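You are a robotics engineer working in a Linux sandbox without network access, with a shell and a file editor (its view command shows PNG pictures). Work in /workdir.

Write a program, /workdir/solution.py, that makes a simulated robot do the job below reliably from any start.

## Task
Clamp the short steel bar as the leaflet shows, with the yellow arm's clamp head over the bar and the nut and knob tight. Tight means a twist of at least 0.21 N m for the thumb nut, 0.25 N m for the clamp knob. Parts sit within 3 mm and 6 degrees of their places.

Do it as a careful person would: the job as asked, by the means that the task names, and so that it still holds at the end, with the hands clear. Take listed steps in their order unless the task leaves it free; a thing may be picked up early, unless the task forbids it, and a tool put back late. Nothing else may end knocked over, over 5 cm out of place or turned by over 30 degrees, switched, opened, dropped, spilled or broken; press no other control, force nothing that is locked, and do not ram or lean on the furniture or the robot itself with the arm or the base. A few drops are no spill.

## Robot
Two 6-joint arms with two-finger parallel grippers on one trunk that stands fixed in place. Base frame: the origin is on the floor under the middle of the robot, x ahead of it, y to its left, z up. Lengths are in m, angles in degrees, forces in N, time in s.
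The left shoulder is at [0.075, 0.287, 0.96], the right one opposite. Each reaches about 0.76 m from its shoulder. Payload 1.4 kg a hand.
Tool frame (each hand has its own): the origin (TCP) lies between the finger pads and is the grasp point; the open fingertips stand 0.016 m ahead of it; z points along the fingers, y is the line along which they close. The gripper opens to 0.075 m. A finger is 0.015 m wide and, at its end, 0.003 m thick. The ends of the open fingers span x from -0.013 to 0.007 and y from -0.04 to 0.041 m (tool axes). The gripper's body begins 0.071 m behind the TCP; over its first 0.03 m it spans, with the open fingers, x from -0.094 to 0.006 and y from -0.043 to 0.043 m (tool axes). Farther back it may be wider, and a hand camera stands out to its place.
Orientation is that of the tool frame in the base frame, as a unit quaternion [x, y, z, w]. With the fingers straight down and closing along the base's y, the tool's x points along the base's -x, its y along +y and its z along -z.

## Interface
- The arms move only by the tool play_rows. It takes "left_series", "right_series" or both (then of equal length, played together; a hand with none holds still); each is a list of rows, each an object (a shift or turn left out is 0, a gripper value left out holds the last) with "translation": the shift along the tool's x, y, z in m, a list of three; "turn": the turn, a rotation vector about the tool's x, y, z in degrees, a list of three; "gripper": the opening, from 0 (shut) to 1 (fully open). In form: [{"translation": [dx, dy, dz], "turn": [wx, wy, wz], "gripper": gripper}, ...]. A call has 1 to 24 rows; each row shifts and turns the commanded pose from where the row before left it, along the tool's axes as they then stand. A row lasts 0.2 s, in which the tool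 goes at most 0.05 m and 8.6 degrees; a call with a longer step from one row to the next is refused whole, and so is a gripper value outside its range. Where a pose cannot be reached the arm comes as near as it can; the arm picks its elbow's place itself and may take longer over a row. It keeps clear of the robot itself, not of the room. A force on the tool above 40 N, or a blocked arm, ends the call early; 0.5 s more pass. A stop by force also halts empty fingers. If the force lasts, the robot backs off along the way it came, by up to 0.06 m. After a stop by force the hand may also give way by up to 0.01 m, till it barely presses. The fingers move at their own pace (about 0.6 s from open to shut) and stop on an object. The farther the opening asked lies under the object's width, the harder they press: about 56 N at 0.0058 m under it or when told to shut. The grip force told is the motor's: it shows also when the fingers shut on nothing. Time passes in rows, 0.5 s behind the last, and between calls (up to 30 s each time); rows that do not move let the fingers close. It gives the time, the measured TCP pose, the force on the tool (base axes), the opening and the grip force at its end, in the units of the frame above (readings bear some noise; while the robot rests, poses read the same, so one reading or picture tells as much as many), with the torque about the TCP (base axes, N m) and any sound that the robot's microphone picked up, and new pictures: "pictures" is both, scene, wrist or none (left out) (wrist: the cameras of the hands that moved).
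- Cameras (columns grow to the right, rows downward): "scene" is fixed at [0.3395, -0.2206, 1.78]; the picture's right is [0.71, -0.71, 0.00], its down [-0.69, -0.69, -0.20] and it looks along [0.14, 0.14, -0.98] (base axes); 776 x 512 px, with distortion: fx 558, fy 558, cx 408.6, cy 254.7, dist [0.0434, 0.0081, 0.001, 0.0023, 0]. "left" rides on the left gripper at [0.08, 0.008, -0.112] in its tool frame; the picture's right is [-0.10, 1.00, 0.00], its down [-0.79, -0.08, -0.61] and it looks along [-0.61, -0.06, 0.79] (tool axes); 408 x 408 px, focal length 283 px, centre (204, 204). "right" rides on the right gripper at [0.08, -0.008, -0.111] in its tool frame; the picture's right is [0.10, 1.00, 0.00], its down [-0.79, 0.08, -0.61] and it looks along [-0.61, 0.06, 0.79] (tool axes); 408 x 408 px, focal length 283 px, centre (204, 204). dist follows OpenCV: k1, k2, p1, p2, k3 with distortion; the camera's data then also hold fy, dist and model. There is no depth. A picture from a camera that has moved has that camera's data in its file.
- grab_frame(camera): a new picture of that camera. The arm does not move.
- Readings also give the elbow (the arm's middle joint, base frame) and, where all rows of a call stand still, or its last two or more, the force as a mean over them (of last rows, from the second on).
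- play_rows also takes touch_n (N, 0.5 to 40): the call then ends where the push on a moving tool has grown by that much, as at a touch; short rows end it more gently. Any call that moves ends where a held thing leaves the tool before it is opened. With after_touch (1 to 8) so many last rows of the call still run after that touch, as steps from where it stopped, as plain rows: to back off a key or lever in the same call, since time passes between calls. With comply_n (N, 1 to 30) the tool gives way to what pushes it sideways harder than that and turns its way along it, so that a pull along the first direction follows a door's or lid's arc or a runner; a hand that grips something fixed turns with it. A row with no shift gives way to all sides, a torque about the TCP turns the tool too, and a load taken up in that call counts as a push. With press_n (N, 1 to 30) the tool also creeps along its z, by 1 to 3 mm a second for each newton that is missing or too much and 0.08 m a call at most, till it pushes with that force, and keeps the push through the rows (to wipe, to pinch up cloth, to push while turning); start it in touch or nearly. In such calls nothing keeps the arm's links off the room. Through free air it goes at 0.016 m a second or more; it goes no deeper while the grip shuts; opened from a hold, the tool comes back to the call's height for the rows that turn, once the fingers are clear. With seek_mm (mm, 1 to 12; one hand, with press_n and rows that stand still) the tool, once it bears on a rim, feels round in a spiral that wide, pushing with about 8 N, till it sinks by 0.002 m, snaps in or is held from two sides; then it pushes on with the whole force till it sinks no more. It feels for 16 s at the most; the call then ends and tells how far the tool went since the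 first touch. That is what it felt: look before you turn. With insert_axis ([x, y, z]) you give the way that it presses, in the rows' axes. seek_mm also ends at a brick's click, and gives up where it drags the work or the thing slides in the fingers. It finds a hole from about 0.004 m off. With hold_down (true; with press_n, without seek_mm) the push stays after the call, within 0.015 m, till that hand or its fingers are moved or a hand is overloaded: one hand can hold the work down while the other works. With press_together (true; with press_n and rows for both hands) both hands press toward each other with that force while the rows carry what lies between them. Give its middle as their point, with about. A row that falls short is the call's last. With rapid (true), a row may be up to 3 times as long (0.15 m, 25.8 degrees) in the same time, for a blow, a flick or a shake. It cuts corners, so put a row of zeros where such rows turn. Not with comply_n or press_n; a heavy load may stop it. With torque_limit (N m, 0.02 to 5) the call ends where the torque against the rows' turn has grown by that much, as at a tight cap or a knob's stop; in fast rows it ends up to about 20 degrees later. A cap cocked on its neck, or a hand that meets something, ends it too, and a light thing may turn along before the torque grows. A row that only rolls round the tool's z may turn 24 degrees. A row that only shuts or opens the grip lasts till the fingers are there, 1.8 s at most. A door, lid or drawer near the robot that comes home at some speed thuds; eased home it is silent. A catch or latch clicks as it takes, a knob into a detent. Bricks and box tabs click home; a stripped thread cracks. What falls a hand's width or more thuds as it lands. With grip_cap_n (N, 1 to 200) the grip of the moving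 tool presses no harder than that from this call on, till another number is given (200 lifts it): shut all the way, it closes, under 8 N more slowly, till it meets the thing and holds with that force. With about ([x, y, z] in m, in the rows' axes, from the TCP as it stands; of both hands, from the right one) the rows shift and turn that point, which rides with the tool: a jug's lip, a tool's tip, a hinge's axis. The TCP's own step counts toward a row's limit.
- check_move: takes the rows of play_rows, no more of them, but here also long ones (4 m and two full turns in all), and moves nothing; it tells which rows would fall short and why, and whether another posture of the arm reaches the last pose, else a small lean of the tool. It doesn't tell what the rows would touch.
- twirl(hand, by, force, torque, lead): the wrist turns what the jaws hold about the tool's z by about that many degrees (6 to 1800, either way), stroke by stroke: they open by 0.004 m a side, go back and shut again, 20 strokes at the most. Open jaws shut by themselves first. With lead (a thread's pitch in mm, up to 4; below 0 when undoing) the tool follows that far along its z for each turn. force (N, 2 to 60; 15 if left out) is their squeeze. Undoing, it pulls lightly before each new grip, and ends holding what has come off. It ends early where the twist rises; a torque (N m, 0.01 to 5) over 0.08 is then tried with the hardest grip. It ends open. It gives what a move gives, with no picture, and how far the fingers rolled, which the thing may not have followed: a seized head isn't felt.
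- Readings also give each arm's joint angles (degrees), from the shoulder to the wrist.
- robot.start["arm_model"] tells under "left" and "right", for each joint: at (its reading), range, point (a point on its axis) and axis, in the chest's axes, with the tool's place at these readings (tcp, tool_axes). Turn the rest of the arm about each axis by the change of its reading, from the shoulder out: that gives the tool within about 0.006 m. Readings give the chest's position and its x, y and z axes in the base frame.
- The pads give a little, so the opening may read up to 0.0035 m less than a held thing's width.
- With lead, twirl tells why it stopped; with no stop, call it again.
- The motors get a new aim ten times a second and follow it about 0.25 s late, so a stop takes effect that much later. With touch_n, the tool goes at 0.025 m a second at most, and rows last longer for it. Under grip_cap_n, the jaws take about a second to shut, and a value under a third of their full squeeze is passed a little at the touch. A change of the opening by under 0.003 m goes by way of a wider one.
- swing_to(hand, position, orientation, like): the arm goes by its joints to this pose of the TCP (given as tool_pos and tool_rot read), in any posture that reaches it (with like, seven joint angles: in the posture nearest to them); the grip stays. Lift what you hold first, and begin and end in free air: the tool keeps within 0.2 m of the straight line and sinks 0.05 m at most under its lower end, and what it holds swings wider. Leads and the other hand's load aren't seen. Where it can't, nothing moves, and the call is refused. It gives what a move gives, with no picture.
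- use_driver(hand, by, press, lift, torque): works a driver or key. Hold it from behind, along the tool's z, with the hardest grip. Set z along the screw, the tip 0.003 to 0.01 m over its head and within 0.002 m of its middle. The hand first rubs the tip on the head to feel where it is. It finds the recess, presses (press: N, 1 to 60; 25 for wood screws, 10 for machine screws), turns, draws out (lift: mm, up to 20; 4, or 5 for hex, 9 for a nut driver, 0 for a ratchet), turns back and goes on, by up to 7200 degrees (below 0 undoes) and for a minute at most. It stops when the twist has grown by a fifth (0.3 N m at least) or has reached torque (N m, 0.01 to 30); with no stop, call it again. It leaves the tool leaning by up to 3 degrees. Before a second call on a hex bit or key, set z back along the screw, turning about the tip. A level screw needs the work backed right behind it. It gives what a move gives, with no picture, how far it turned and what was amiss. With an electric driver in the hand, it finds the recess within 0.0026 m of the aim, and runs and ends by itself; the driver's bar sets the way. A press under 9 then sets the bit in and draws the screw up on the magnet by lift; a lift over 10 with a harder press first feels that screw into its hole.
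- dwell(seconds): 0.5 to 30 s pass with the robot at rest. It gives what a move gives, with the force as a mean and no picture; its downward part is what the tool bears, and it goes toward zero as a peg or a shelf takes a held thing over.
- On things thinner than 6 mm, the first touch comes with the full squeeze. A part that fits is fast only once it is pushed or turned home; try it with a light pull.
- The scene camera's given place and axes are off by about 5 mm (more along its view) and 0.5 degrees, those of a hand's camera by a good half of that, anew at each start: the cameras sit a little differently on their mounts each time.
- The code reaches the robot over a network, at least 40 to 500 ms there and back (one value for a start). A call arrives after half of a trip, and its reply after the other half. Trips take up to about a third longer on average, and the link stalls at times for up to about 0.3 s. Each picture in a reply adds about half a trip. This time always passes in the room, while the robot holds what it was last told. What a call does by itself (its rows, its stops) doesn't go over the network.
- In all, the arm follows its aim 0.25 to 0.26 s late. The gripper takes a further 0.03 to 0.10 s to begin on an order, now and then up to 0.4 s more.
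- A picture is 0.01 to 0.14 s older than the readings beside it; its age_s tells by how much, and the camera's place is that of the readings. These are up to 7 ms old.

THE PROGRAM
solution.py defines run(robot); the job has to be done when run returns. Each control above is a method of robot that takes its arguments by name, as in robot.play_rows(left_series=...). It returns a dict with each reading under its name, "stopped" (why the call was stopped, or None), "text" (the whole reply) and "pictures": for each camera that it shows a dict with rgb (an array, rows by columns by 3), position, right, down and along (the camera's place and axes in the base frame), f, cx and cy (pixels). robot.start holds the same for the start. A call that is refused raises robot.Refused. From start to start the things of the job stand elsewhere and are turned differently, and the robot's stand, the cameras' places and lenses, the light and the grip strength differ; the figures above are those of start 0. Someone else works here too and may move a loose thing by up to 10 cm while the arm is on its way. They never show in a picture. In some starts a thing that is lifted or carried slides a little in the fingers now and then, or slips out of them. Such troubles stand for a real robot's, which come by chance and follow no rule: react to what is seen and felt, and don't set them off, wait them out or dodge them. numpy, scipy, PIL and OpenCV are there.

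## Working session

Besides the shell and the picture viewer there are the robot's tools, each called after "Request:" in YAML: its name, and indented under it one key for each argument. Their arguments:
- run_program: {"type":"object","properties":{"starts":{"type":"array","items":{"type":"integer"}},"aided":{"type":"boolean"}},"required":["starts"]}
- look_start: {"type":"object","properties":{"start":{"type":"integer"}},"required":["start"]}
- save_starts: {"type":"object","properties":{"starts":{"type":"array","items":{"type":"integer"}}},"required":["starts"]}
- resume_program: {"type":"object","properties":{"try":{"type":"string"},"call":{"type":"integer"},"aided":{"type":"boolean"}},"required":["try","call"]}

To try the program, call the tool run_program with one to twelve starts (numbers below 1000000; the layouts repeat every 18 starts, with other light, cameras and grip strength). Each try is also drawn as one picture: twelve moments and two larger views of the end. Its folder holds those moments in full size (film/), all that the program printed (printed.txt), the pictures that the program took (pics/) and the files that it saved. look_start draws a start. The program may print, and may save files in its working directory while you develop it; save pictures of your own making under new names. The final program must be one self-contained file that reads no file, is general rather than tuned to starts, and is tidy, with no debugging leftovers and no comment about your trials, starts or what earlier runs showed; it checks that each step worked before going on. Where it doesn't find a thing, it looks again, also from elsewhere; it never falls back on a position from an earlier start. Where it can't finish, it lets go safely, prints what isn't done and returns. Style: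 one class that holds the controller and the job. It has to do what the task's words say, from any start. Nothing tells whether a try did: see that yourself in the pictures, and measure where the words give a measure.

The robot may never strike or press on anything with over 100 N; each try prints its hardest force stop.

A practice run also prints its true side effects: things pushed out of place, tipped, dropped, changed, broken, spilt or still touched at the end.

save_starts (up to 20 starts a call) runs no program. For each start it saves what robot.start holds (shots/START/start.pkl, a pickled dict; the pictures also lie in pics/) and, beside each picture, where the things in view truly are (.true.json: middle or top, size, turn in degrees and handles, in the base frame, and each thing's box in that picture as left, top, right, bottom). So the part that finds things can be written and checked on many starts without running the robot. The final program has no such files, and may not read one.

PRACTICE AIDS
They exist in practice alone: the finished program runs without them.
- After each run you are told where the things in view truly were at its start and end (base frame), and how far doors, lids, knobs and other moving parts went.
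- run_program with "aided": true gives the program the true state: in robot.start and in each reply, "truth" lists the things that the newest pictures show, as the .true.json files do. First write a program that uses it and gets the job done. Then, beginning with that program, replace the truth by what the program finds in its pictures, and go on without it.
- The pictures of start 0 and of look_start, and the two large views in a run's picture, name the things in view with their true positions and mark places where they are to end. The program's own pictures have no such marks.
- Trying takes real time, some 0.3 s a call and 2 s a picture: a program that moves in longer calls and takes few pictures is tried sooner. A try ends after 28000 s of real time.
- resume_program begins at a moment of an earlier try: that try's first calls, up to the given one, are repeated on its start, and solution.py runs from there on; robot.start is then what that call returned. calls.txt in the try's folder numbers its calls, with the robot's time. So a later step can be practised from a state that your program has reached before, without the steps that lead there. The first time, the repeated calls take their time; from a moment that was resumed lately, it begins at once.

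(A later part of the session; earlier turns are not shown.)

```bash
cd /workdir; cat src/e_job.py
```

```text
# ---------------------------------------------------------------- the controller and the job

BENCH_HEIGHT = 740
HOLDER_SEATS = {"index pin": 2, "ram": 0}
HOVER, LOW = 45, 18  # heights of a hand over its work
FIRST_STROKE = 80
# Where to try a close fit next: along the line of sight, which is the least certain, and across it.
HOPS = [(0, 0), (-1.4, 0), (1.4, 0), (0, 1), (0, -1), (-2.8, 0), (2.8, 0), (-1.4, -1), (1.4, 1), (-4.2, 0), (4.2, 0)]
TIGHT = 0.58  # N m as the wrist reads it, the friction of its own joints included
# What an arm's readings may be off by: joint zeros, sag, backlash, its base, its camera's mount, and the rest.
ARM_DOUBT = [[1.6] * 6, [0, 0.25, 0.25, 0.25, 0.15, 0], [0.06] + [0.04] * 5, [0.4] * 3 + [3] * 3,
             [0.25] * 3 + [2, 2, 3.2], [0.15] * 3 + [0.7] * 3]
BACKLASH = np.array([-0.14, -0.04, 0, -0.03, -0.07, -0.03])
EXACT = spread(0.02, 0.05)


class Trouble(Exception):
    """A step that did not work out."""


class Dropped(Trouble):
    """A part has left the fingers."""


class Stuck(Trouble):
    """A part that is still in the fingers does not go where it belongs."""


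class BarClamp:
    """The controller and the job.  Poses are in the fixture's frame unless a method says otherwise."""

    def __init__(self, robot):
        self.robot = robot
        self.fixture = shift(z=BENCH_HEIGHT)  # in the base frame
        self.errors = np.zeros((13, 6))  # a twist of the fixture, then each arm's rows as in ARM_DOUBT
        self.doubt = np.diag(np.ravel([[0.1, 0.1, 10, 60, 60, 15]] + 2 * ARM_DOUBT) ** 2 + 1e-8)
        self.hands = [self.new_hand("left", 1, 1), self.new_hand("right", -1, 7)]
        self.take(robot.start)
        self.frame = []  # the fixture's solids, once it is found
        self.carriage = None  # the yellow arm's pose while it is being slid; at rest it belongs to the frame
        self.station = PARKED
        kinds = part_kinds()
        self.parts = [Record(name=name, kind=kinds[name], pose=None, last=None, seated=False, astray=False, phantoms=[])
                      for name in ["vee block", *kinds]]

    def new_hand(self, name, side, row):
        start = self.robot.start
        points = 1000 * (np.array(start["arm_model"][name]["point"]) + start["chest position"])
        shoulder, tool = shift(*points[0, :2], points[1, 2]), self.told_tool(start, name)
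        angles = angles_for(inv(shoulder) @ tool)
        return Record(name=name, side=side, row=row, shoulder=shoulder, angles=angles, aim=angles, lash=np.zeros(6),
                      mount=inv(tool) @ view_of(start["pictures"][name]).told, view=None, held=None, parked=False,
                      placed=False, shunned=[], push=np.zeros(6))

    def part(self, name):
        return next(p for p in self.parts if p.name == name)

    def other(self, hand):
        return self.hands[hand is self.hands[0]]

    # ------------------------------------------------------------ where the hands truly are

    @staticmethod
    def told_tool(reply, name):
        turn = Rotation.from_quat(reply[name + "_tool_rot"]).as_matrix()
        return pose(turn, 1000 * np.array(reply[name + "_tool_pos"]))

    def take(self, reply):
        """Takes in a reply; what was learnt of an arm's passing error fades as the arm moves."""
        self.reply = reply
        for hand in self.hands:
            picture = reply["pictures"].get(hand.name)
            hand.view = picture and view_of(picture)
            tool = hand.view.told @ inv(hand.mount) if picture else self.told_tool(reply, hand.name)
            angles = angles_for(inv(hand.shoulder) @ tool)
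            moved, hand.angles = angles - hand.angles, angles
            hand.lash = np.clip(hand.lash + moved / 0.15, -1, 1)
            hand.opening = 1000 * reply[hand.name + "_width"]
            keep, passing = np.exp(-norm(moved) / 30 - 0.03 * (norm(moved) > 0.2)), 6 * (hand.row + 5) + np.arange(6)
            self.errors[hand.row + 5] *= keep
            self.doubt[passing] *= keep
            self.doubt[:, passing] *= keep
            self.doubt[passing, passing] += (1 - keep ** 2) * np.square(ARM_DOUBT[5])
        return reply

    def base(self):
        """The pose of the robot's base."""
        return inv(twisted(self.fixture, self.errors[0]))

    def shoulder(self, hand):
        return self.base() @ twisted(hand.shoulder, self.errors[hand.row + 3])

    def misreading(self, hand, angles):
        """By how much the joints truly stand off their readings."""
        zeros, sag, lash = self.errors[hand.row:hand.row + 3]
        return zeros + sag * leverage(frames(angles), 2 * Z) + (lash + BACKLASH) * hand.lash

    def tool(self, hand, angles=None):
        """The true pose of a hand's tool in the fixture's frame."""
        angles = hand.angles if angles is None else angles
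        arm = frames(angles + self.misreading(hand, angles))[-1]
        return twisted(self.shoulder(hand) @ arm, self.errors[hand.row + 5])

    def mount(self, hand):
        return twisted(hand.mount, self.errors[hand.row + 4])

    def camera(self, hand):
        return self.tool(hand) @ self.mount(hand)

    def angles(self, hand, tool):
        """The readings at which the tool truly has this pose."""
        true = angles_for(inv(self.shoulder(hand)) @ twisted(tool, -self.errors[hand.row + 5]))
        return np.clip(true - self.misreading(hand, true), *RANGES.T)

    def sensitivity(self, hand, where):
        """How a body's pose, as the hand's camera sees it, changes with each of the errors."""
        back, chain, H = inv(where), frames(hand.angles), np.zeros((13, 6, 6))
        shoulder, tool, camera = (-adjoint(back @ T) for T in (self.shoulder(hand), self.tool(hand), self.camera(hand)))
        joints = tool @ jacobian(chain)
        H[0] = adjoint(back)
        H[hand.row:hand.row + 6] = joints, joints * leverage(chain, 2 * Z), joints * hand.lash, shoulder, camera, tool
        return np.hstack(H)

    def learn(self, hand, found, where, leeway=EXACT):
        """A Kalman step from a fitted body that is known to stand at `where`, give or take `leeway`."""
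        before, hand.placed = self.errors.copy(), True
        for _ in range(2):
            H = self.sensitivity(hand, where)
            gain = self.doubt @ H.T @ found.info @ inv(np.eye(6) + (H @ self.doubt @ H.T + leeway) @ found.info)
            miss = twist_between(inv(self.camera(hand)) @ where, found.pose) + H @ (self.errors - before).ravel()
            self.errors = before + (gain @ miss).reshape(before.shape)
        self.doubt = self.doubt - gain @ H @ self.doubt
        self.doubt = (self.doubt + self.doubt.T) / 2

    # ------------------------------------------------------------ seeing

    def bodies(self, but=None):
        """All that stands on the bench, as (solids, pose) pairs."""
        every = [(self.frame, np.eye(4))] + [(p.kind.solids, p.pose) for p in self.parts if p.pose is not None]
        every += [(CARRIAGE, self.carriage)] if self.carriage is not None else []
        return [(solids, T) for solids, T in every if but is None or solids is not but[0] or T is not but[1]]

    def own_bodies(self, hand, load=True):
        """The hand and its load, in its camera's axes."""
        own = [(finger_solids(hand.opening, "hand", 0.8) + PALM, inv(self.mount(hand)))]
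        return own + ([(hand.held.part.kind.solids, hand.held.seen)] if hand.held and load else [])

    def surroundings(self, hand, but=None, load=True):
        """All that is known to be there, in the axes of a hand's camera."""
        back, bodies = inv(self.camera(hand)), self.bodies(but) + [(TRUNK, self.base())]
        return [(solids, back @ T) for solids, T in bodies] + self.own_bodies(hand, load)

    def view(self, hand):
        """The hand's picture of this moment."""
        if hand.view is None:
            self.take({**self.reply, "pictures": self.robot.grab_frame(camera=hand.name)["pictures"]})
        return hand.view

    def masks(self, hand):
        """The colours in the hand's picture, without what the hand itself hides."""
        view = self.view(hand)
        if not hasattr(view, "masks"):
            hidden = silhouette(view, self.own_bodies(hand), 3)
            view.masks = {name: mask & ~hidden for name, mask in colour_masks(view).items()} | {"any": ~hidden}
        return view.masks

    def sight(self, hand, solids, where, leeway, search=0, instead=None):
        """Fits a body that stands near `where` to the hand's picture."""
        view, H, camera = self.view(hand), self.sensitivity(hand, where), self.camera(hand)
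        others = self.surroundings(hand, instead or (solids, where))
        return fit(view, solids, inv(camera) @ where, H @ self.doubt @ H.T + leeway, others, camera[2, :3], search)

    def sight_fingers(self, hand):
        """Learns how the camera sits on its mount from where the fingers show."""
        rows = 6 * (hand.row + 4) + np.arange(6)
        mount = self.mount(hand)
        H = -adjoint(mount) @ np.eye(self.errors.size)[rows]
        doubt = H @ self.doubt @ H.T + spread(0.2, 0.7)
        shield = [([box((-100, 14), (-90, 90), (-105, -52), "hand", 200)], inv(mount))]
        found = fit(self.view(hand), finger_solids(hand.opening, "finger"), inv(mount), doubt, shield,
                    self.camera(hand)[2, :3], 3)
        if found and found.share > 0.15:
            gain = self.doubt @ H.T @ found.info @ inv(np.eye(6) + doubt @ found.info)
            self.errors += (gain @ twist_between(inv(mount), found.pose)).reshape(-1, 6)
            self.doubt = self.doubt - gain @ H @ self.doubt

    def sight_fixture(self, hand):
        """Puts the hand's place right by the fixture, if enough of that is in view."""
        where = np.eye(4)
        for search in (0, 5):
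            view, H, camera = self.view(hand), self.sensitivity(hand, where), self.camera(hand)
            found = fit(view, self.frame, inv(camera), H @ self.doubt @ H.T + spread(0.1, 0.5),
                        self.surroundings(hand)[1:], camera[2, :3], search)
            if found is None or found.edge.weight.sum() < 50:
                return False
            if found.share > (0.33 if search else 0.45) and found.matched > 30:
                self.learn(hand, found, where)
                return True
        return False

    def find_fixture(self):
        """Looks for the fixture from where the hands stand, and then with each arm swung this way and that."""
        solids = FIXTURE + carriage_solids(PARKED)
        for hand in self.hands:
            self.sight_fingers(hand)
        turns = [(hand, None) for hand in self.hands] + [(hand, swing * hand.side) for swing in (-30, 5, -55, 35)
                                                         for hand in self.hands]
        for hand, swing in turns:
            if swing is not None:
                self.travel(hand, self.tool(hand, np.array([swing, 5, 62, 93, 0, 0])), opening=75)
            view, camera = self.view(hand), self.camera(hand)
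            score, guess = guess_fixture(view, self.masks(hand), camera)
            found = score > 12 and fit(view, solids, inv(camera) @ guess, spread(3, (10, 10, 14), shift(-60, 60, 70)),
                                       self.own_bodies(hand), camera[2, :3], 6)
            if found and found.share > 0.42 and found.matched > 120:
                where = camera @ found.pose
                self.fixture = self.fixture @ pose(Z * heading(where[:3, 0]), (*where[:2, 3], 0))
                self.frame = solids
                return self.learn(hand, found, np.eye(4))
        raise Trouble("the fixture was not found")

    def loosely(self, part, where):
        """Whether a part may lie askew, as one that has fallen among the plate's ribs and screws."""
        return part.astray and self.floor(carry(where, part.kind.middle)) > 0

    def leeway(self, part, where, turn, move):
        """How far a part that lies on a level face may be off."""
        spin = 0.01 if part.kind.round and abs(where[2, 2]) > 0.9 else turn
        tilt, rise = (7, 2.5) if self.loosely(part, where) else (0.3, 0.3)
        return spread((tilt, tilt, spin), (move, move, rise), pose(where[:3, :3].T, part.kind.middle))

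    def levelled(self, hand, part, where, found):
        """The pose `where`, slid and turned on its level to where a fit has found the part."""
        seen, middle = self.camera(hand) @ found.pose, part.kind.middle
        result = pose(Z * heading((seen @ inv(where))[:3, 0])) @ where
        result[:2, 3] += (carry(seen, middle) - carry(result, middle))[:2]
        return seen if self.loosely(part, where) else result

    def coverage(self, hand, part, seen):
        """How many pixels a part should fill, the share that is in clear view, and how much of that has its colour."""
        view, masks, solids = self.view(hand), self.masks(hand), part.kind.solids
        rows, columns = np.nonzero(silhouette(view, [(part.kind.coloured, seen)]))
        area, every = len(rows), 1 + len(rows) // 300
        rows, columns = rows[::every], columns[::every]
        rays = rays_through(view, np.c_[columns, rows])
        clear = cast([(solids, seen)], rays)[0] < cast(self.surroundings(hand, (solids, part.pose)), rays)[0]
        clear &= masks["any"][rows, columns]
        return Record(area=area, clear=clear.mean() if area else 0,
                      share=masks[part.kind.colour][rows, columns][clear].mean() if clear.any() else 0)

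    def try_pose(self, hand, part, where, turn, move, search):
        """Fits a part near a pose; gives the fit if both its edges and its colour agree."""
        found = self.sight(hand, part.kind.solids, where, self.leeway(part, where, turn, move), search,
                           (part.kind.solids, part.pose))
        if found is None or found.share < 0.28 * part.kind.contrast or found.matched < 5:
            return None
        found.cover, found.where = self.coverage(hand, part, found.pose), self.levelled(hand, part, where, found)
        found.evidence = max(found.merit, 1) * found.share * found.cover.share
        return found if found.cover.share > (0.1 if part.name == "ram" else 0.55) and found.cover.clear > 0.25 else None

    def accept(self, hand, part, found):
        """Takes a fit as the part's pose."""
        self.learn(hand, found, found.where, self.leeway(part, found.where, 20, 20))
        part.pose = self.levelled(hand, part, found.where, found)

    def track(self, hand, part, move=4):
        """Looks whether a part is still where it was, and puts its place right."""
        found = self.try_pose(hand, part, part.pose, 4, move, 3)
        if found:
            self.accept(hand, part, found)
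        return bool(found)

    @staticmethod
    def lose(part, where):
        """Forgets a part's pose, but keeps in mind where to look for it first."""
        part.pose, part.last = None, where[:3, 3] * (1, 1, 0)

    def over_holder(self, point):
        holder = self.part("holder")
< truncated lines 280-928 >
...goal):
        """Whether the hand's picture shows a part at its goal."""
        middle, part.pose = pose(at=part.kind.middle), goal
        found = self.sight(hand, part.kind.solids, goal, spread(3, 2, middle), 3)
        if found is None or found.share < 0.28 * part.kind.contrast:
            return False
        off = twist_between(goal @ middle, self.camera(hand) @ found.pose @ middle)
        return norm(off[:3]) < 4 and norm(off[3:]) < 2.6 and self.coverage(hand, part, found.pose).share > 0.5

    def confirm(self, hand, part, goal):
        """Looks whether a part that has been let go lies at its goal; if that doesn't show, again from elsewhere."""
        for distance in (200, 240):
            if self.sits(hand, part, goal):
                return True
            part.pose = None
            self.look_at(carry(goal, part.kind.middle), distance, [hand], skip=(distance - 200) // 8, scan=False)
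        return self.sits(hand, part, goal)

    def release(self, hand):
        """Leaves the held part where it is."""
        held, hand.held = hand.held, None
        held.part.pose = self.camera(hand) @ held.seen
        self.let_go(hand, held.grip.width + 18)

    def let_go(self, hand, opening):
        """Eases the arm, opens the fingers and lifts them clear."""
        self.play(hand, [hand.angles])
        self.jaws(hand, opening)
        self.withdraw(hand, picture=True)
        self.sight_fixture(hand)

    def reach(self, hand, tool, opening):
        """Brings the open fingers down round a thing that is fast on the fixture."""
        self.travel(hand, shift(z=HOVER) @ tool, opening)
        self.sight_fixture(hand)
        self.slide(hand, shift(z=30) @ tool)
        self.settle(hand, shift(z=28) @ tool, 2.5, 3)
        self.sight_fixture(hand)
        if not self.settle(hand, shift(z=28) @ tool, 4, 6):
            raise Trouble("a hand does not get to where it has to work")
        self.slide(hand, shift(z=2) @ tool, picture=True)

    def gauge(self, hand, solids, where, axis):
        """The pose of a thing that can only have moved along one axis; as it was, if the thing is not made out."""
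        self.sight_fixture(hand)
        leeway = spread((0.3, 0.3, 0.01), 0.4 + 1.6 * axis)
        found = self.sight(hand, solids, where, leeway, 3)
        if not found or found.share < 0.25:
            return where
        self.learn(hand, found, where, leeway)
        return pose(at=axis * (self.camera(hand) @ found.pose - where)[:3, 3]) @ where

    # ------------------------------------------------------------ screwing

    def swung(self, hand, tool):
        """How far the hand has turned clockwise from a pose."""
        return wrapped(-heading((self.tool(hand) @ inv(tool))[:3, 0]) - 90) + 90

    def swing(self, hand, axis, tool, angle, **options):
        """Turns the hand about the upright axis of a pose, till it stands so many degrees clockwise from `tool`."""
        now = self.swung(hand, tool)
        angles = np.linspace(now, angle, 2 + int(abs(angle - now) / 10))[1:]
        return self.glide(hand, [self.angles(hand, about(axis, a) @ tool) for a in angles], 30, **options)

    def start_thread(self, hand, goal):
        """Sets the held nut or knob on the top of its thread and turns it till a light pull no longer lifts it."""
        self.bring(hand, shift(z=30) @ goal)
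        for aim in self.hops(hand, goal):
            self.poise(hand, shift(z=4) @ aim)
            self.scrub(hand, aim, 0.5, 7, 1.5)
            tool = self.holding(hand, shift(z=self.height(hand, aim)) @ aim)
            self.swing(hand, aim, tool, FIRST_STROKE, force=-1.5 * Z)
            before = hand.angles
            self.slide(hand, shift(z=8) @ self.tool(hand), 3, force=1.5 * Z, picture=True)
            self.observe(hand)
            if self.height(hand, goal) < 3.5:
                return self.play(hand, [before] * 2)
            self.swing(hand, aim, shift(z=8) @ tool, 0)
        raise Stuck(f"the {hand.held.part.name} does not take on its thread")

    def stroke_plan(self, part, sweeps, care):
        """The hand, its grip and the angle that suit best for turning a part on its thread.

        `care` weighs the torque that the friction of the arm's own joints takes up."""
        options = []
        for hand in self.hands:
            angles = angles_for(inv(self.shoulder(hand)) @ part.pose @ part.kind.tools)
            drag = np.abs(angles - np.roll(angles, 1, 1)) @ (FRICTION / SOFTNESS) / 10
            work = self.grasps(hand, part, part.pose, 20, (0, -8)) + care * drag
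            coming = self.grasps(hand, part, part.pose, 20, (HOVER,))
            for sweep in sweeps:
                costs = self.swept(work, sweep) + 0.3 * coming + 300 / sweep + hand.parked
                best = np.unravel_index(costs.argmin(), costs.shape)
                options.append(Record(cost=costs[best], hand=hand, sweep=sweep, tool=part.kind.tools[best],
                                      opening=part.kind.grips[best[0]].width + 20))
        stroke = min(options, key=lambda o: o.cost)
        if stroke.cost == np.inf:
            raise Trouble(f"no hand can turn the {part.name}")
        return stroke

    def run_down(self, part, stroke, seat):
        """One light stroke; True if the part has met its seat."""
        hand = stroke.hand
        self.jaws(hand, 0, squeeze=15)
        free = self.swing(hand, part.pose, part.pose @ stroke.tool, stroke.sweep, force=-0.5 * Z, torque_limit=0.2)
        return not free and part.pose[2, 3] < seat + 2.5

    def cinch(self, part, stroke, seat):
        """One hard stroke, twisting more and more; True once the wrist has twice felt the full torque on the seat."""
        hand, felt = stroke.hand, 0
        self.jaws(hand, 0)
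        tool = self.tool(hand)
        for torque in np.minimum(np.arange(0.5, 3, 0.1), 1.15):
            angle = self.swung(hand, tool)
            aim = self.lead(hand, self.angles(hand, about(part.pose, angle) @ tool), torque=-torque * Z)
            if angle > stroke.sweep or not self.play(hand, [aim] * 3):
                break
            arm = self.fixture[:3, :3] @ (self.tool(hand) - part.pose)[:3, 3] / 1000
            twist = self.reply[hand.name + "_moment"][2] + np.cross(arm, self.reply[hand.name + "_wrist_force"])[2]
            felt = felt + 1 if twist > TIGHT else 0
            if felt == 2 or twist > 1.5 * TIGHT:
                return part.pose[2, 3] < seat + 2.5
        return False

    def turn_till(self, done, part, stroke, seat, most):
        """Takes a fresh grip for stroke after stroke, of so many degrees in all, till one of them does it."""
        hand = stroke.hand
        self.reach(hand, part.pose @ stroke.tool, stroke.opening)
        for _ in range(most // stroke.sweep):
            part.pose = self.gauge(hand, part.kind.solids, part.pose, Z)
            self.settle(hand, part.pose @ stroke.tool, 2, 1.5, 3)
            if done(part, stroke, seat):
                return self.let_go(hand, stroke.opening)
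            self.play(hand, [hand.angles])
            self.jaws(hand, stroke.opening)
            self.swing(hand, part.pose, part.pose @ stroke.tool, 0, picture=True)
        raise Trouble(f"the {part.name} does not get tight")

    # ------------------------------------------------------------ the job

    def move_part(self, part, move, put, drop):
        """Makes one planned move; True if the part then sits at its goal."""
        hand = move.hand
        if not self.pick(part, move):
            return False
        try:
            (put if move.direct else self.set_down)(hand, move.target)
            self.release(hand)
        except Stuck:
            self.put_back(hand)
            return False
        except Dropped:
            if not move.direct or norm((part.last - move.target[:3, 3])[:2]) > 20:
                raise
        if move.direct and self.confirm(hand, part, shift(z=-drop) @ move.target):
            return True
        part.pose, part.astray = move.rest, True
        if move.direct or norm(twist_between(move.rest, move.target)[:3]) > 7 or not self.track(hand, part):
            self.lose(part, move.rest)
        return False

    def install(self, part, goal, put, drop=0, sweep=0):
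        """Fetches a part and puts it at its goal, or lets it drop the last bit.

        Begins again where the part is lost, dropped or badly seated."""
        goal = shift(z=drop) @ goal
        for hand in self.hands:
            hand.shunned = []
        for _ in range(20):
            self.search(part)
            move = self.plan(part, goal, sweep, 22) or self.plan(part, goal, sweep, 15)
            if move is None:
                self.rake(part)
                continue
            try:
                part.seated = self.move_part(part, move, put, drop)
            except Dropped:
                self.scan(move.hand)
            if part.seated:
                return
        raise Trouble(f"the {part.name} is not in its place")

    def fit_in(self, part, goal, mouths, drop=0):
        self.install(part, goal, partial(self.insert, mouths=np.array(mouths) - drop, short=drop), drop)

    def screw_on(self, part, top, seat):
        """Starts a part on its thread, runs it down to its seat and tightens it."""
        self.install(part, top, self.start_thread, sweep=FIRST_STROKE)
        self.turn_till(self.run_down, part, self.stroke_plan(part, (40, 60, 90, 120, 150, 160), 0.5), seat, 4000)
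        self.turn_till(self.cinch, part, self.stroke_plan(part, (30,), 15), seat, 800)

    def drag_arm(self, hand, tool):
        """Moves the gripped arm along the bridge to its station, with as much force as its friction asks for."""
        push = 4 * np.sign(-self.carriage[0, 3])
        for _ in range(20):
            way, before = -self.carriage[0, 3], self.tool(hand)
            if abs(way) < 0.4:
                return
            if abs(way) > 25:
                self.slide(hand, shift(-3 * np.sign(way)) @ tool, 8, force=push * X)
            else:
                self.coax(hand, shift(np.clip(way, -5, 5)) @ before, push * X)
            self.carriage = shift((self.tool(hand) - before)[0, 3]) @ self.carriage
            self.carriage = self.gauge(hand, CARRIAGE, self.carriage, X)
            left = -self.carriage[0, 3]
            if left * way < 0:
                push *= -0.7
            elif abs(way - left) < 0.4 * min(abs(way), 5):
                push = np.clip(push + np.sign(left) * (0.5 + 0.15 * min(abs(left), 5)), -15, 15)

    def slide_arm(self):
        """Takes the yellow arm by its beam and slides it between the white marks."""
        tools = np.array([grip(HANDLE, closing, lean, 23).tool for closing in (0, 180) for lean in LEANS])
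        for _ in range(4):
            self.frame, costs = FIXTURE, 0
            for x in (0, self.station / 2, self.station):
                self.carriage = shift(x)
                costs += np.array([self.costs(hand, shift(x) @ tools, 45, HANDLE + x * X, rises=(0, HOVER))
                                   for hand in self.hands])
            side, best = np.unravel_index(costs.argmin(), costs.shape)
            hand = self.hands[side]
            self.reach(hand, self.carriage @ tools[best], 45)
            self.carriage = self.gauge(hand, CARRIAGE, self.carriage, X)
            self.settle(hand, self.carriage @ tools[best], 1.5, 2)
            self.jaws(hand, 0)
            self.drag_arm(hand, tools[best])
            self.let_go(hand, 45)
            self.station, self.carriage = self.gauge(hand, CARRIAGE, self.carriage, X)[0, 3], None
            self.frame = FIXTURE + carriage_solids(self.station)
            if abs(self.station) < 1:
                return
        raise Trouble("the clamp arm is not between its marks")

    def survey(self):
        """Finds the fixture, and lets each hand learn its own place by it."""
        self.find_fixture()
        for hand in self.hands:
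            if hand.view is not None:
                self.scan(hand)
        for hand in reversed(self.hands):
            for skip in (0, 4, 8):
                self.look_at(np.array([-50 - 90 * hand.side, 0, 30]), 340, [hand], skip)
                if hand.placed:
                    break

    def gather(self):
        """Finds the small parts, and draws out those that no hand can grip, while the fixture is still bare."""
        for part in map(self.part, ("thumb nut", "clamp knob")):
            with suppress(Trouble):
                for slack, good in ((15, np.inf), (22, 3), (22, 4), (15, np.inf)):
                    self.search(part)
                    if self.best_grasp(part, part.pose, slack) < good:
                        break
                    self.rake(part)

    def steps(self):
        """The leaflet's steps in their order, each with what it is to bring about."""
        far, near, stop, nut, bar, pin, ram, knob, *_ = self.parts
        return [("fixture found", self.survey),
                ("parts within reach", self.gather),
                ("far vee block in its pocket", lambda: self.fit_in(far, shift(0, 38, PLATE_TOP), [4.5])),
                ("near vee block in its pocket", lambda: self.fit_in(near, shift(0, -38, PLATE_TOP), [4.5])),
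                ("end stop on its stud and dowel", lambda: self.fit_in(stop, shift(0, -94, PLATE_TOP), [35, 14])),
                ("thumb nut tight", lambda: self.screw_on(nut, shift(0, STUD, 45.4), 38.3)),
                ("bar in the vees at the stop", lambda: self.install(bar, shift(0, -2, VEES), self.lay_bar)),
                ("clamp arm between its marks", self.slide_arm),
                ("index pin in", lambda: self.fit_in(pin, shift(self.station, PIN_HOLE, 86.2), [30, 17.8])),
                ("ram in the clamp head", lambda: self.fit_in(ram, shift(self.station, 0, 55.4), [61.4], drop=7)),
                ("clamp knob tight", lambda: self.screw_on(knob, shift(self.station, 0, 113.6), 106.3))]

    def stand_clear(self):
        """Sets down what a hand still holds, lets go and takes both hands out of the way."""
        for hand in sorted(self.hands, key=lambda h: h.parked):
            with suppress(Trouble, self.robot.Refused):
                if hand.held:
                    self.put_back(hand)
            with suppress(Trouble, self.robot.Refused):
                if not hand.parked:
                    hand.held = None
                    self.let_go(hand, min(hand.opening + 15, 75))
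                    self.park(hand)

    def work(self):
        """Does the steps in turn; whatever stops them, it tells what is left and takes the hands clear."""
        steps = self.steps()
        try:
            while steps:
                steps[0][1]()
                steps.pop(0)
        except Exception as trouble:
            print(f"Stopped: {trouble}. Not done: {'; '.join(name for name, _ in steps)}.")
        else:
            print("The bar is clamped.")
        self.stand_clear()


def run(robot):
    BarClamp(robot).work()
```

```bash
cd /workdir; sed -n 278,600p src/e_job.py
```

```text
    def over_holder(self, point):
        holder = self.part("holder")
        return holder.pose is not None and room(np.array([[*point[:2], 5]]), [(holder.kind.solids, holder.pose)])[0] < 0

    def floor(self, point):
        """The height of the level face under a point."""
        if self.part("end stop").seated and abs(point[0]) < 14 and -126 < point[1] < -62:
            return STOP_TOP
        if self.over_holder(point):
            return HOLDER_TOP
        return PLATE_TOP if -190 < point[0] < 90 and abs(point[1]) < 135 else 0

    def seats(self, part):
        """The hollows and raised faces that a steel part is likely to be in or on, each with how far off it may be."""
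        holder, seats = self.part("holder").pose, []
        if part.name in HOLDER_SEATS and holder is not None:
            taken = [p.pose[:2, 3] for p in self.parts if p is not part and p.pose is not None]
            for x in (-30, 30):
                seat = holder @ shift(x, 0, HOLDER_SEATS[part.name])
                if all(norm(place - seat[:2, 3]) >= 10 for place in taken):
                    seats += [(seat, 1.5)] + [(holder @ shift(x, 0, HOLDER_TOP), 5)] * part.astray
        if part.name == "steel bar" and part.astray:
            seats += [(shift(0, y, VEES), 5) for y in (0, 18)]
        return seats

    @staticmethod
    def on_bench(part, point):
        """Whether a point is on this job's bench, away from look-alikes: paper, the floor, other jobs' parts."""
        x, y, colour = *point[:2], part.kind.colour
        left = -720 if part.astray and colour not in ("dark", "brass") else -560
        front, back = (-170, 155) if colour == "steel" else (-190, 300)
        return (left < x < 460 and front < y < (140 if -190 < x < 90 else back)
                and all(norm((point - phantom)[:2]) > 20 for phantom in part.phantoms))

    def patches(self, hand, part):
        """The patches of a part's colour and size on the bench, as (mask, place) pairs, and the pixels that count."""
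        view, masks, camera, kind = self.view(hand), self.masks(hand), self.camera(hand), part.kind
        known = self.surroundings(hand, (kind.solids, part.pose))
        seen = masks["any"] & ~silhouette(view, [([s for s in solids if s.colour in (kind.colour, "red", "yellow")], T)
                                                 for solids, T in known], 2)
        mask = masks[kind.colour] & seen
        if kind.colour == "steel":
            mask &= masks["bright"] | ~silhouette(view, known[:1], 4)
        mask = cv2.morphologyEx(mask.astype(np.uint8), cv2.MORPH_OPEN, np.ones((3, 3)))
        _, labels, stats, centres = cv2.connectedComponentsWithStats(mask)
        sides, patches = np.sort(kind.size), []
        for label in 1 + np.argsort(-stats[1:, 4])[:12]:
            for level in (0, PLATE_TOP, HOLDER_TOP, STOP_TOP) if part.astray else (0,):
                point = on_level(view, camera, centres[label:label + 1], level + sides[0] / 2)[0]
                area = stats[label, 4] * (carry(inv(camera), point)[2] / view.f) ** 2
                if (0.3 * sides[0] * sides[1] < area < 2.2 * sides[1] * sides[2]
                        and self.floor(point) == level and self.on_bench(part, point)):
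                    patches.append((labels == label, point))
        return patches, seen

    def spot(self, hand, part):
        """Searches the hand's picture for a part, in its seats and by its colour; gives the fits, best first."""
        fits = [self.try_pose(hand, part, seat, 1, move, 3 * (move > 2)) for seat, move in self.seats(part)]
        if part.astray or part.name not in HOLDER_SEATS:
            patches, seen = self.patches(hand, part)
            guesses = [guess for patch, point in patches for guess in self.guesses(hand, part, patch, seen, point)]
            for overlap, where in sorted(guesses, key=lambda g: -g[0])[:12 if part.astray else 3]:
                if part.astray and part.kind.colour == "steel" and overlap > 0.15:
                    fits.append(self.try_pose(hand, part, where, 8, 10, 3))
                elif overlap > 0.4:
                    found = self.try_pose(hand, part, where, 12, 4, 0)
                    if found and found.share / part.kind.contrast + found.cover.share + overlap > 1.7:
                        found.evidence *= overlap
                        fits.append(found)
        least = 0.02 * part.kind.size.max() * part.astray
        return sorted((f for f in fits if f and f.evidence > least), key=lambda f: -f.evidence)

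    def guesses(self, hand, part, patch, seen, point):
        """The likeliest ways for a part to lie near a point, each with how well it then covers a patch of colour."""
        view, camera, kind = self.view(hand), self.camera(hand), part.kind
        centre, guesses = np.argwhere(patch).mean(0)[::-1], []
        rests = [shift(z=CRADLE)] * (part.name == "steel bar" and self.floor(point) == 0) + kind.rests
        for rest in rests if part.astray else rests[:1]:
            poses, overlaps = list(restings(kind, [rest], np.r_[point[:2], self.floor(point)], 15)), []
            for where in poses:
                shape = silhouette(view, [(kind.coloured, inv(camera) @ where)]) & seen
                if shape.any():
                    moments = cv2.moments(shape.view(np.uint8))
                    ends = np.array([centre, (moments["m10"] / moments["m00"], moments["m01"] / moments["m00"])])
                    where[:3, 3] += np.subtract(*on_level(view, camera, ends, point[2]))
                    shape = silhouette(view, [(kind.coloured, inv(camera) @ where)]) & seen
                overlaps.append((shape & patch).sum() / (shape | patch).sum())
            peaks = overlaps >= np.maximum(np.roll(overlaps, 1), np.roll(overlaps, -1))
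            guesses += [(overlaps[i], poses[i]) for i in np.flatnonzero(peaks)]
        return guesses

    def scan(self, hand):
        """Looks over the whole picture: the fixture, loose parts that have been moved, and those still missing."""
        if not self.sight_fixture(hand) and not hand.placed:
            return
        for part in self.parts:
            if part.pose is not None and not part.seated:
                cover = self.coverage(hand, part, inv(self.camera(hand)) @ part.pose)
                if (cover.clear > 0.6 and cover.area > 150 and cover.share < 0.35 and part.name != "ram"
                        and not self.track(hand, part, 8)):
                    self.lose(part, part.pose)
        held = [h.held.part for h in self.hands if h.held]
        for part in sorted(self.parts, key=lambda p: p.name != "holder"):
            fits = part.pose is None and not any(part is p for p in held) and self.spot(hand, part)
            if fits:
                self.accept(hand, part, fits[0])

    def look_at(self, point, distance, hands=None, skip=0, scan=True, bearing=None):
        """Brings a camera to where it sees a point, clear of the fingers, and scans the picture; gives that hand.

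        It looks from above, or slantwise along a bearing."""
        away, options = -distance * pose(Y * -18)[:3, 2], []
        for hand in hands or self.hands:
            slants = lattice(heading(point - self.shoulder(hand)[:3, 3]) + np.arange(-60, 61, 20), range(-20, 60, 10))
            tools = np.array([pose(Z * yaw, point) @ pose(Y * (180 - lean)) @ pose(at=away - hand.mount[:3, 3])
                              for yaw, lean in slants])
            costs = self.costs(hand, tools, 75, point, margin=25) + 0.5 * hand.parked
            if bearing is not None:
                costs += (wrapped(slants - (bearing, 30)) ** 2).sum(1) / 15 ** 2
            options += [(cost, hand, tool) for cost, tool in zip(costs, tools) if cost < np.inf]
        if options:
            _, hand, tool = sorted(options, key=lambda o: o[0])[min(skip, len(options) - 1)]
            self.travel(hand, tool, opening=75)
            self.scan(hand) if scan else self.sight_fixture(hand)
            return hand

    def identify(self, part):
        """Looks at a part that has fallen from three sides, and settles which way up it lies, or that it was none."""
        middle, views = carry(part.pose, part.kind.middle), []
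        for turn in (-60, 0, 60):
            hand = self.look_at(middle, 200, scan=False, bearing=heading(middle - self.base()[:3, 3]) + turn)
            fits = hand and (self.spot(hand, part) or [self.try_pose(hand, part, part.pose, 4, 5, 3)])
            views.append([f for f in fits or [] if f and norm(carry(f.where, part.kind.middle) - middle) < 40])

        def votes(found):
            turns, total = (found.where @ part.kind.turns)[:, :3, :3], 0
            for fits in views:
                alike = [f for f in fits if np.einsum("ij,nij->n", f.where[:3, :3], turns).max() > 2.6]
                total += alike[0].evidence ** 3 / fits[0].evidence ** 2 if alike else 0
            return total, found.evidence

        if any(f.evidence > (part.kind.size.max() / 50) ** 2 for f in sum(views, [])):
            part.pose, part.last = max(sum(views, []), key=votes).where, None
        else:
            part.pose = None
            part.phantoms.append(middle)

    def search(self, part):
        """Looks round the bench till a part is found, first where it was seen last."""
        places = [np.array([x, y, 0]) for y in (0, -110, 120) for x in (-310, 200, -60)]
        if part.last is not None:
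            places = [part.last] + sorted(places, key=lambda p: norm(p - part.last))
        for distance, skip in ((300, 0), (340, 3), (250, 8)):
            for place in places + [np.array([x, 0, 0]) for x in (-520, 360)] * part.astray:
                if part.pose is None:
                    self.look_at(place, distance, skip=skip)
                if part.pose is not None and part.astray and part.last is not None:
                    self.identify(part)
                if part.pose is not None:
                    return
            part.astray, part.phantoms = True, []
        raise Trouble(f"the {part.name} was not found")

    # ------------------------------------------------------------ planning

    def obstacles(self, hand, but=None):
        """What a hand must not run into; the other hand counts only where it will stay."""
        other, fixed = self.other(hand), [(BENCH, np.eye(4)), *self.bodies(but), (TRUNK, self.base())]
        return fixed + [(HAND, self.tool(other))] if other.parked else fixed

    def gaps(self, hand, tools, opening, but=None, load=None):
        """For each tool pose, how much room the hand and its load have."""
        balls = hand_balls(opening)
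        if load is not None:
            balls = np.vstack([balls, np.c_[load, np.zeros(len(load))]])
        wrists = self.shoulder(hand) @ frames(angles_for(inv(self.shoulder(hand)) @ tools))[4]
        points = np.concatenate([carry(tools, balls[:, :3]), carry(wrists, MOTOR[:, :3])], 1)
        balls = np.vstack([balls, MOTOR])
        gaps = room(points, self.obstacles(hand, but)) - balls[:, 3]
        if but is not None:
            gaps = np.minimum(gaps, np.where(balls[:, 3] > 20, room(points, [but]) - balls[:, 3], 60))
        behind = (145 + 0.5 * points[..., 2] - points[..., 1]) * 0.9 - balls[:, 3]
        behind = np.where((points[..., 2] < 300) & (np.abs(points[..., 0] + 120) < 360), behind, 60)
        return gaps.min(1), behind.min(1)

    def outward(self, point):
        """The shift that takes what lies at a point of the bench out from under the robot's trunk."""
        base = self.base()
        return base[:3, 0] * np.clip(BEAM + 42 - carry(inv(base), point)[0], 0, 50)

    def above(self, point, rise=HOVER):
        """The shift from a point of the bench to where the way up is free, or straight up to some lower height."""
        return shift(*self.outward(point) * (rise == HOVER) + rise * Z)

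    def costs(self, hand, tools, opening, target, but=None, rises=(0,), margin=0):
        """How awkward each tool pose is for work on a target; infinite where it is out of reach or has no room."""
        costs = 4 * (1 + tools[:, 2, 2]) + 3 * tools[:, 2, 1] ** 2
        if HOVER in rises and self.outward(target).any():
            rises = {*rises, LOW}
        for rise in rises:
            raised = self.above(target, rise) @ tools
            angles = angles_for(inv(self.shoulder(hand)) @ raised) - self.errors[hand.row]
            slack = np.minimum(angles - RANGES[:, 0] - (0, 0, 14, 0, 0, 0), RANGES[:, 1] - angles)
            strain = (np.exp(-np.maximum(slack, 0) / (5, 5, 16, 4, 10, 10)) * (2, 2, 4, 1, 2, 1.5)).sum(1)
            costs += np.where(slack.min(1) > 0, (strain + 0.3 * (angles[:, 5] / 90) ** 2) / len(rises), np.inf)
            able = np.flatnonzero(costs < np.inf)
            if len(able):
                gaps, behind = self.gaps(hand, raised[able], opening, but)
                costs[able] += np.where(gaps > margin / 2 - 0.5, np.exp(-(gaps - margin) / 2.5) * 1.5, np.inf)
                costs[able] += np.where(behind > 4 * margin - 120, np.maximum(15 + margin - behind, 0) / 10, np.inf)
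                body = off_body(hand.shoulder @ frames(angles[able])[-1], opening)
                costs[able] += np.where(body > 4, 6 * np.exp((3 - body) / 5), np.inf)
                sight = np.linspace(target, carry(raised[able], hand.mount[None, :3, 3])[:, 0], 12)
                costs[able] += np.clip(3 - room(sight, [(TRUNK, self.base())]).min(0) / 5, 0, 6)
        for shunned in hand.shunned:
            apart = (tools - shunned)[:, :3] / (0.5, 0.5, 0.5, 40)
            costs += 6 * np.exp(-(apart ** 2).sum((1, 2)))
        return costs

    def grasps(self, hand, part, where, slack, rises=(0, HOVER)):
        """The cost of each way of holding a part that lies at `where`, for each of the part's turns."""
        kind, tools = part.kind, where @ part.kind.tools
        widths, costs = np.array([[g.width] for g in kind.grips]), np.full(tools.shape[:2], np.inf)
        for width in np.unique(widths):
            level = (widths == width) & (tools[..., 2, 2] < -0.2) & (np.abs(tools[..., 2, 1]) < 0.3)
            costs[level] = self.costs(hand, tools[level], min(width + slack, 75), carry(where, kind.middle),
                                      (kind.solids, part.pose), rises)
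        return costs

    def best_grasp(self, part, where, slack):
        return min(self.grasps(hand, part, where, slack).min() for hand in self.hands)

    @staticmethod
    def swept(costs, sweep):
        """The mean of costs over a clockwise stroke from each turn on."""
        return np.mean([np.roll(costs, k, 1) for k in range(1 + sweep // 10)], 0)

    def fits_at(self, part, where, margin):
        """Whether a part would lie clear of all else there."""
        others = self.bodies((part.kind.solids, part.pose))
        return room(carry(shift(z=max(margin + 1, 3)) @ where, part.kind.corners), others).min() > margin

    def plan(self, part, goal, sweep, slack):
        """The next move of a part: straight to its goal, or to a place where a better grip can be taken; or None."""
        kind = part.kind
        here = np.array([self.grasps(hand, part, part.pose, slack) for hand in self.hands])
        there = 1.5 * np.array([self.swept(self.grasps(hand, part, goal, 10), sweep) for hand in self.hands])
        onward, toll = there.min(2), 25 if kind.colour in ("steel", "cherry") and not part.astray else 3
        if here.min() < np.inf and (here.min(2) + onward).min() > onward.min() + toll + 2:
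            perches = self.perches(part, toll)
            for _ in range(3):
                for perch in perches:
                    perch.later = (perch.taking.min(2) + onward).min()
                onward = np.min([onward] + [perch.leaving.min(0) + perch.later for perch in perches], 0)
        costs = here.min(2) + onward
        best = np.unravel_index(costs.argmin(), costs.shape)
        if costs[best] == np.inf:
            return None
        move = Record(cost=costs[best], hand=self.hands[best[0]], grip=kind.grips[best[1]], slack=slack,
                      turn=kind.turns[here[best].argmin()], direct=there[best].min() <= onward[best])
        if move.direct:
            move.target = move.rest = goal @ kind.turns[there[best].argmin()]
        else:
            perch = min(perches, key=lambda p: p.leaving.min(0)[best] + p.later)
            like = perch.likes[perch.leaving[:, best[0], best[1]].argmin(), best[1]]
            move.rest = perch.where @ kind.turns[perch.taking[best[0], like].argmin()]
            tilted = move.rest @ kind.grips[like].tool @ inv(move.grip.tool)
            ground, lowest = (carry(T, kind.corners)[:, 2].min() for T in (move.rest, tilted))
            move.target = shift(z=ground - lowest) @ tilted
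        return move

    def perches(self, part, toll):
        """Free places to set a part down on its way, with what it costs to take it there and to leave it there.

        It may be let go a little askew, by a hand that leans like one of its neighbouring grips."""
        kind, perches = part.kind, []
        index, skews = np.arange(len(kind.grips)), np.arange(-3, 4)[:, None]
        likes = index - index % len(LEANS) + (index + skews) % len(LEANS)
        for x, y in STAGING:
            floor = self.floor((x, y))
            for where in restings(kind, kind.rests if part.astray else kind.rests[:1], np.array([x, y, floor]), 30):
                if self.fits_at(part, where, 12):
                    taking = np.array([self.grasps(hand, part, where, 22) for hand in self.hands])
                    corners = carry(where, kind.corners) - floor * Z
                    height = corners[:, 2].max() / np.ptp(corners[corners[:, 2] < 1], axis=0).max()
                    leaving = 0.5 * taking.min(2)[:, likes].swapaxes(0, 1) + (0.2 * height * skews ** 2)[..., None]
                    leaving += toll + 0.3 * height ** 2
                    perches.append(Record(where=where, taking=taking, likes=likes, leaving=leaving))
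        return perches

    # ------------------------------------------------------------ moving

    def play(self, hand, path, opening=None, picture=False, **options):
        """Sends the arm's aim through a list of joint angles, one to a row."""
        poses = frames([hand.aim, *path])[-1]
        rows = [row for A, B in zip(poses, poses[1:]) for row in rows_between(A, B)] + [{}] * picture
        if opening is not None:
            rows[0]["gripper"] = float(np.clip(opening / 75, 0, 1))
        hand.aim, hand.parked = path[-1], False
        for i in range(0, len(rows), 24):
            self.take(self.robot.play_rows(**{hand.name + "_series": rows[i:i + 24]}, **options,
                                           pictures="wrist" if picture and i + 24 >= len(rows) else "none"))
            if self.reply["stopped"] or "out of reach" in self.reply["text"]:
                self.anchor(hand)
                self.check_grip(hand)
                return False
        return True

    def check_grip(self, hand):
        """Raises Dropped if the fingers no longer stand at the width of their load."""
        held = hand.held
        if held and abs(hand.opening - held.grip.width + 1.5) > 4:
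            self.lose(held.part, self.load(hand))
            hand.held, held.part.astray = None, True
            self.jaws(hand, 75)
            raise Dropped(f"the {held.part.name} slipped out of the fingers")

    def anchor(self, hand):
        """Sets the arm's aim to where the arm is, after a call that has left the aim unknown."""
        T = hand.shoulder @ frames(hand.angles)[-1]
        hand.aim = hand.angles
        with suppress(self.robot.Refused):
            self.take(self.robot.swing_to(hand=hand.name, position=(T[:3, 3] / 1000).tolist(),
```

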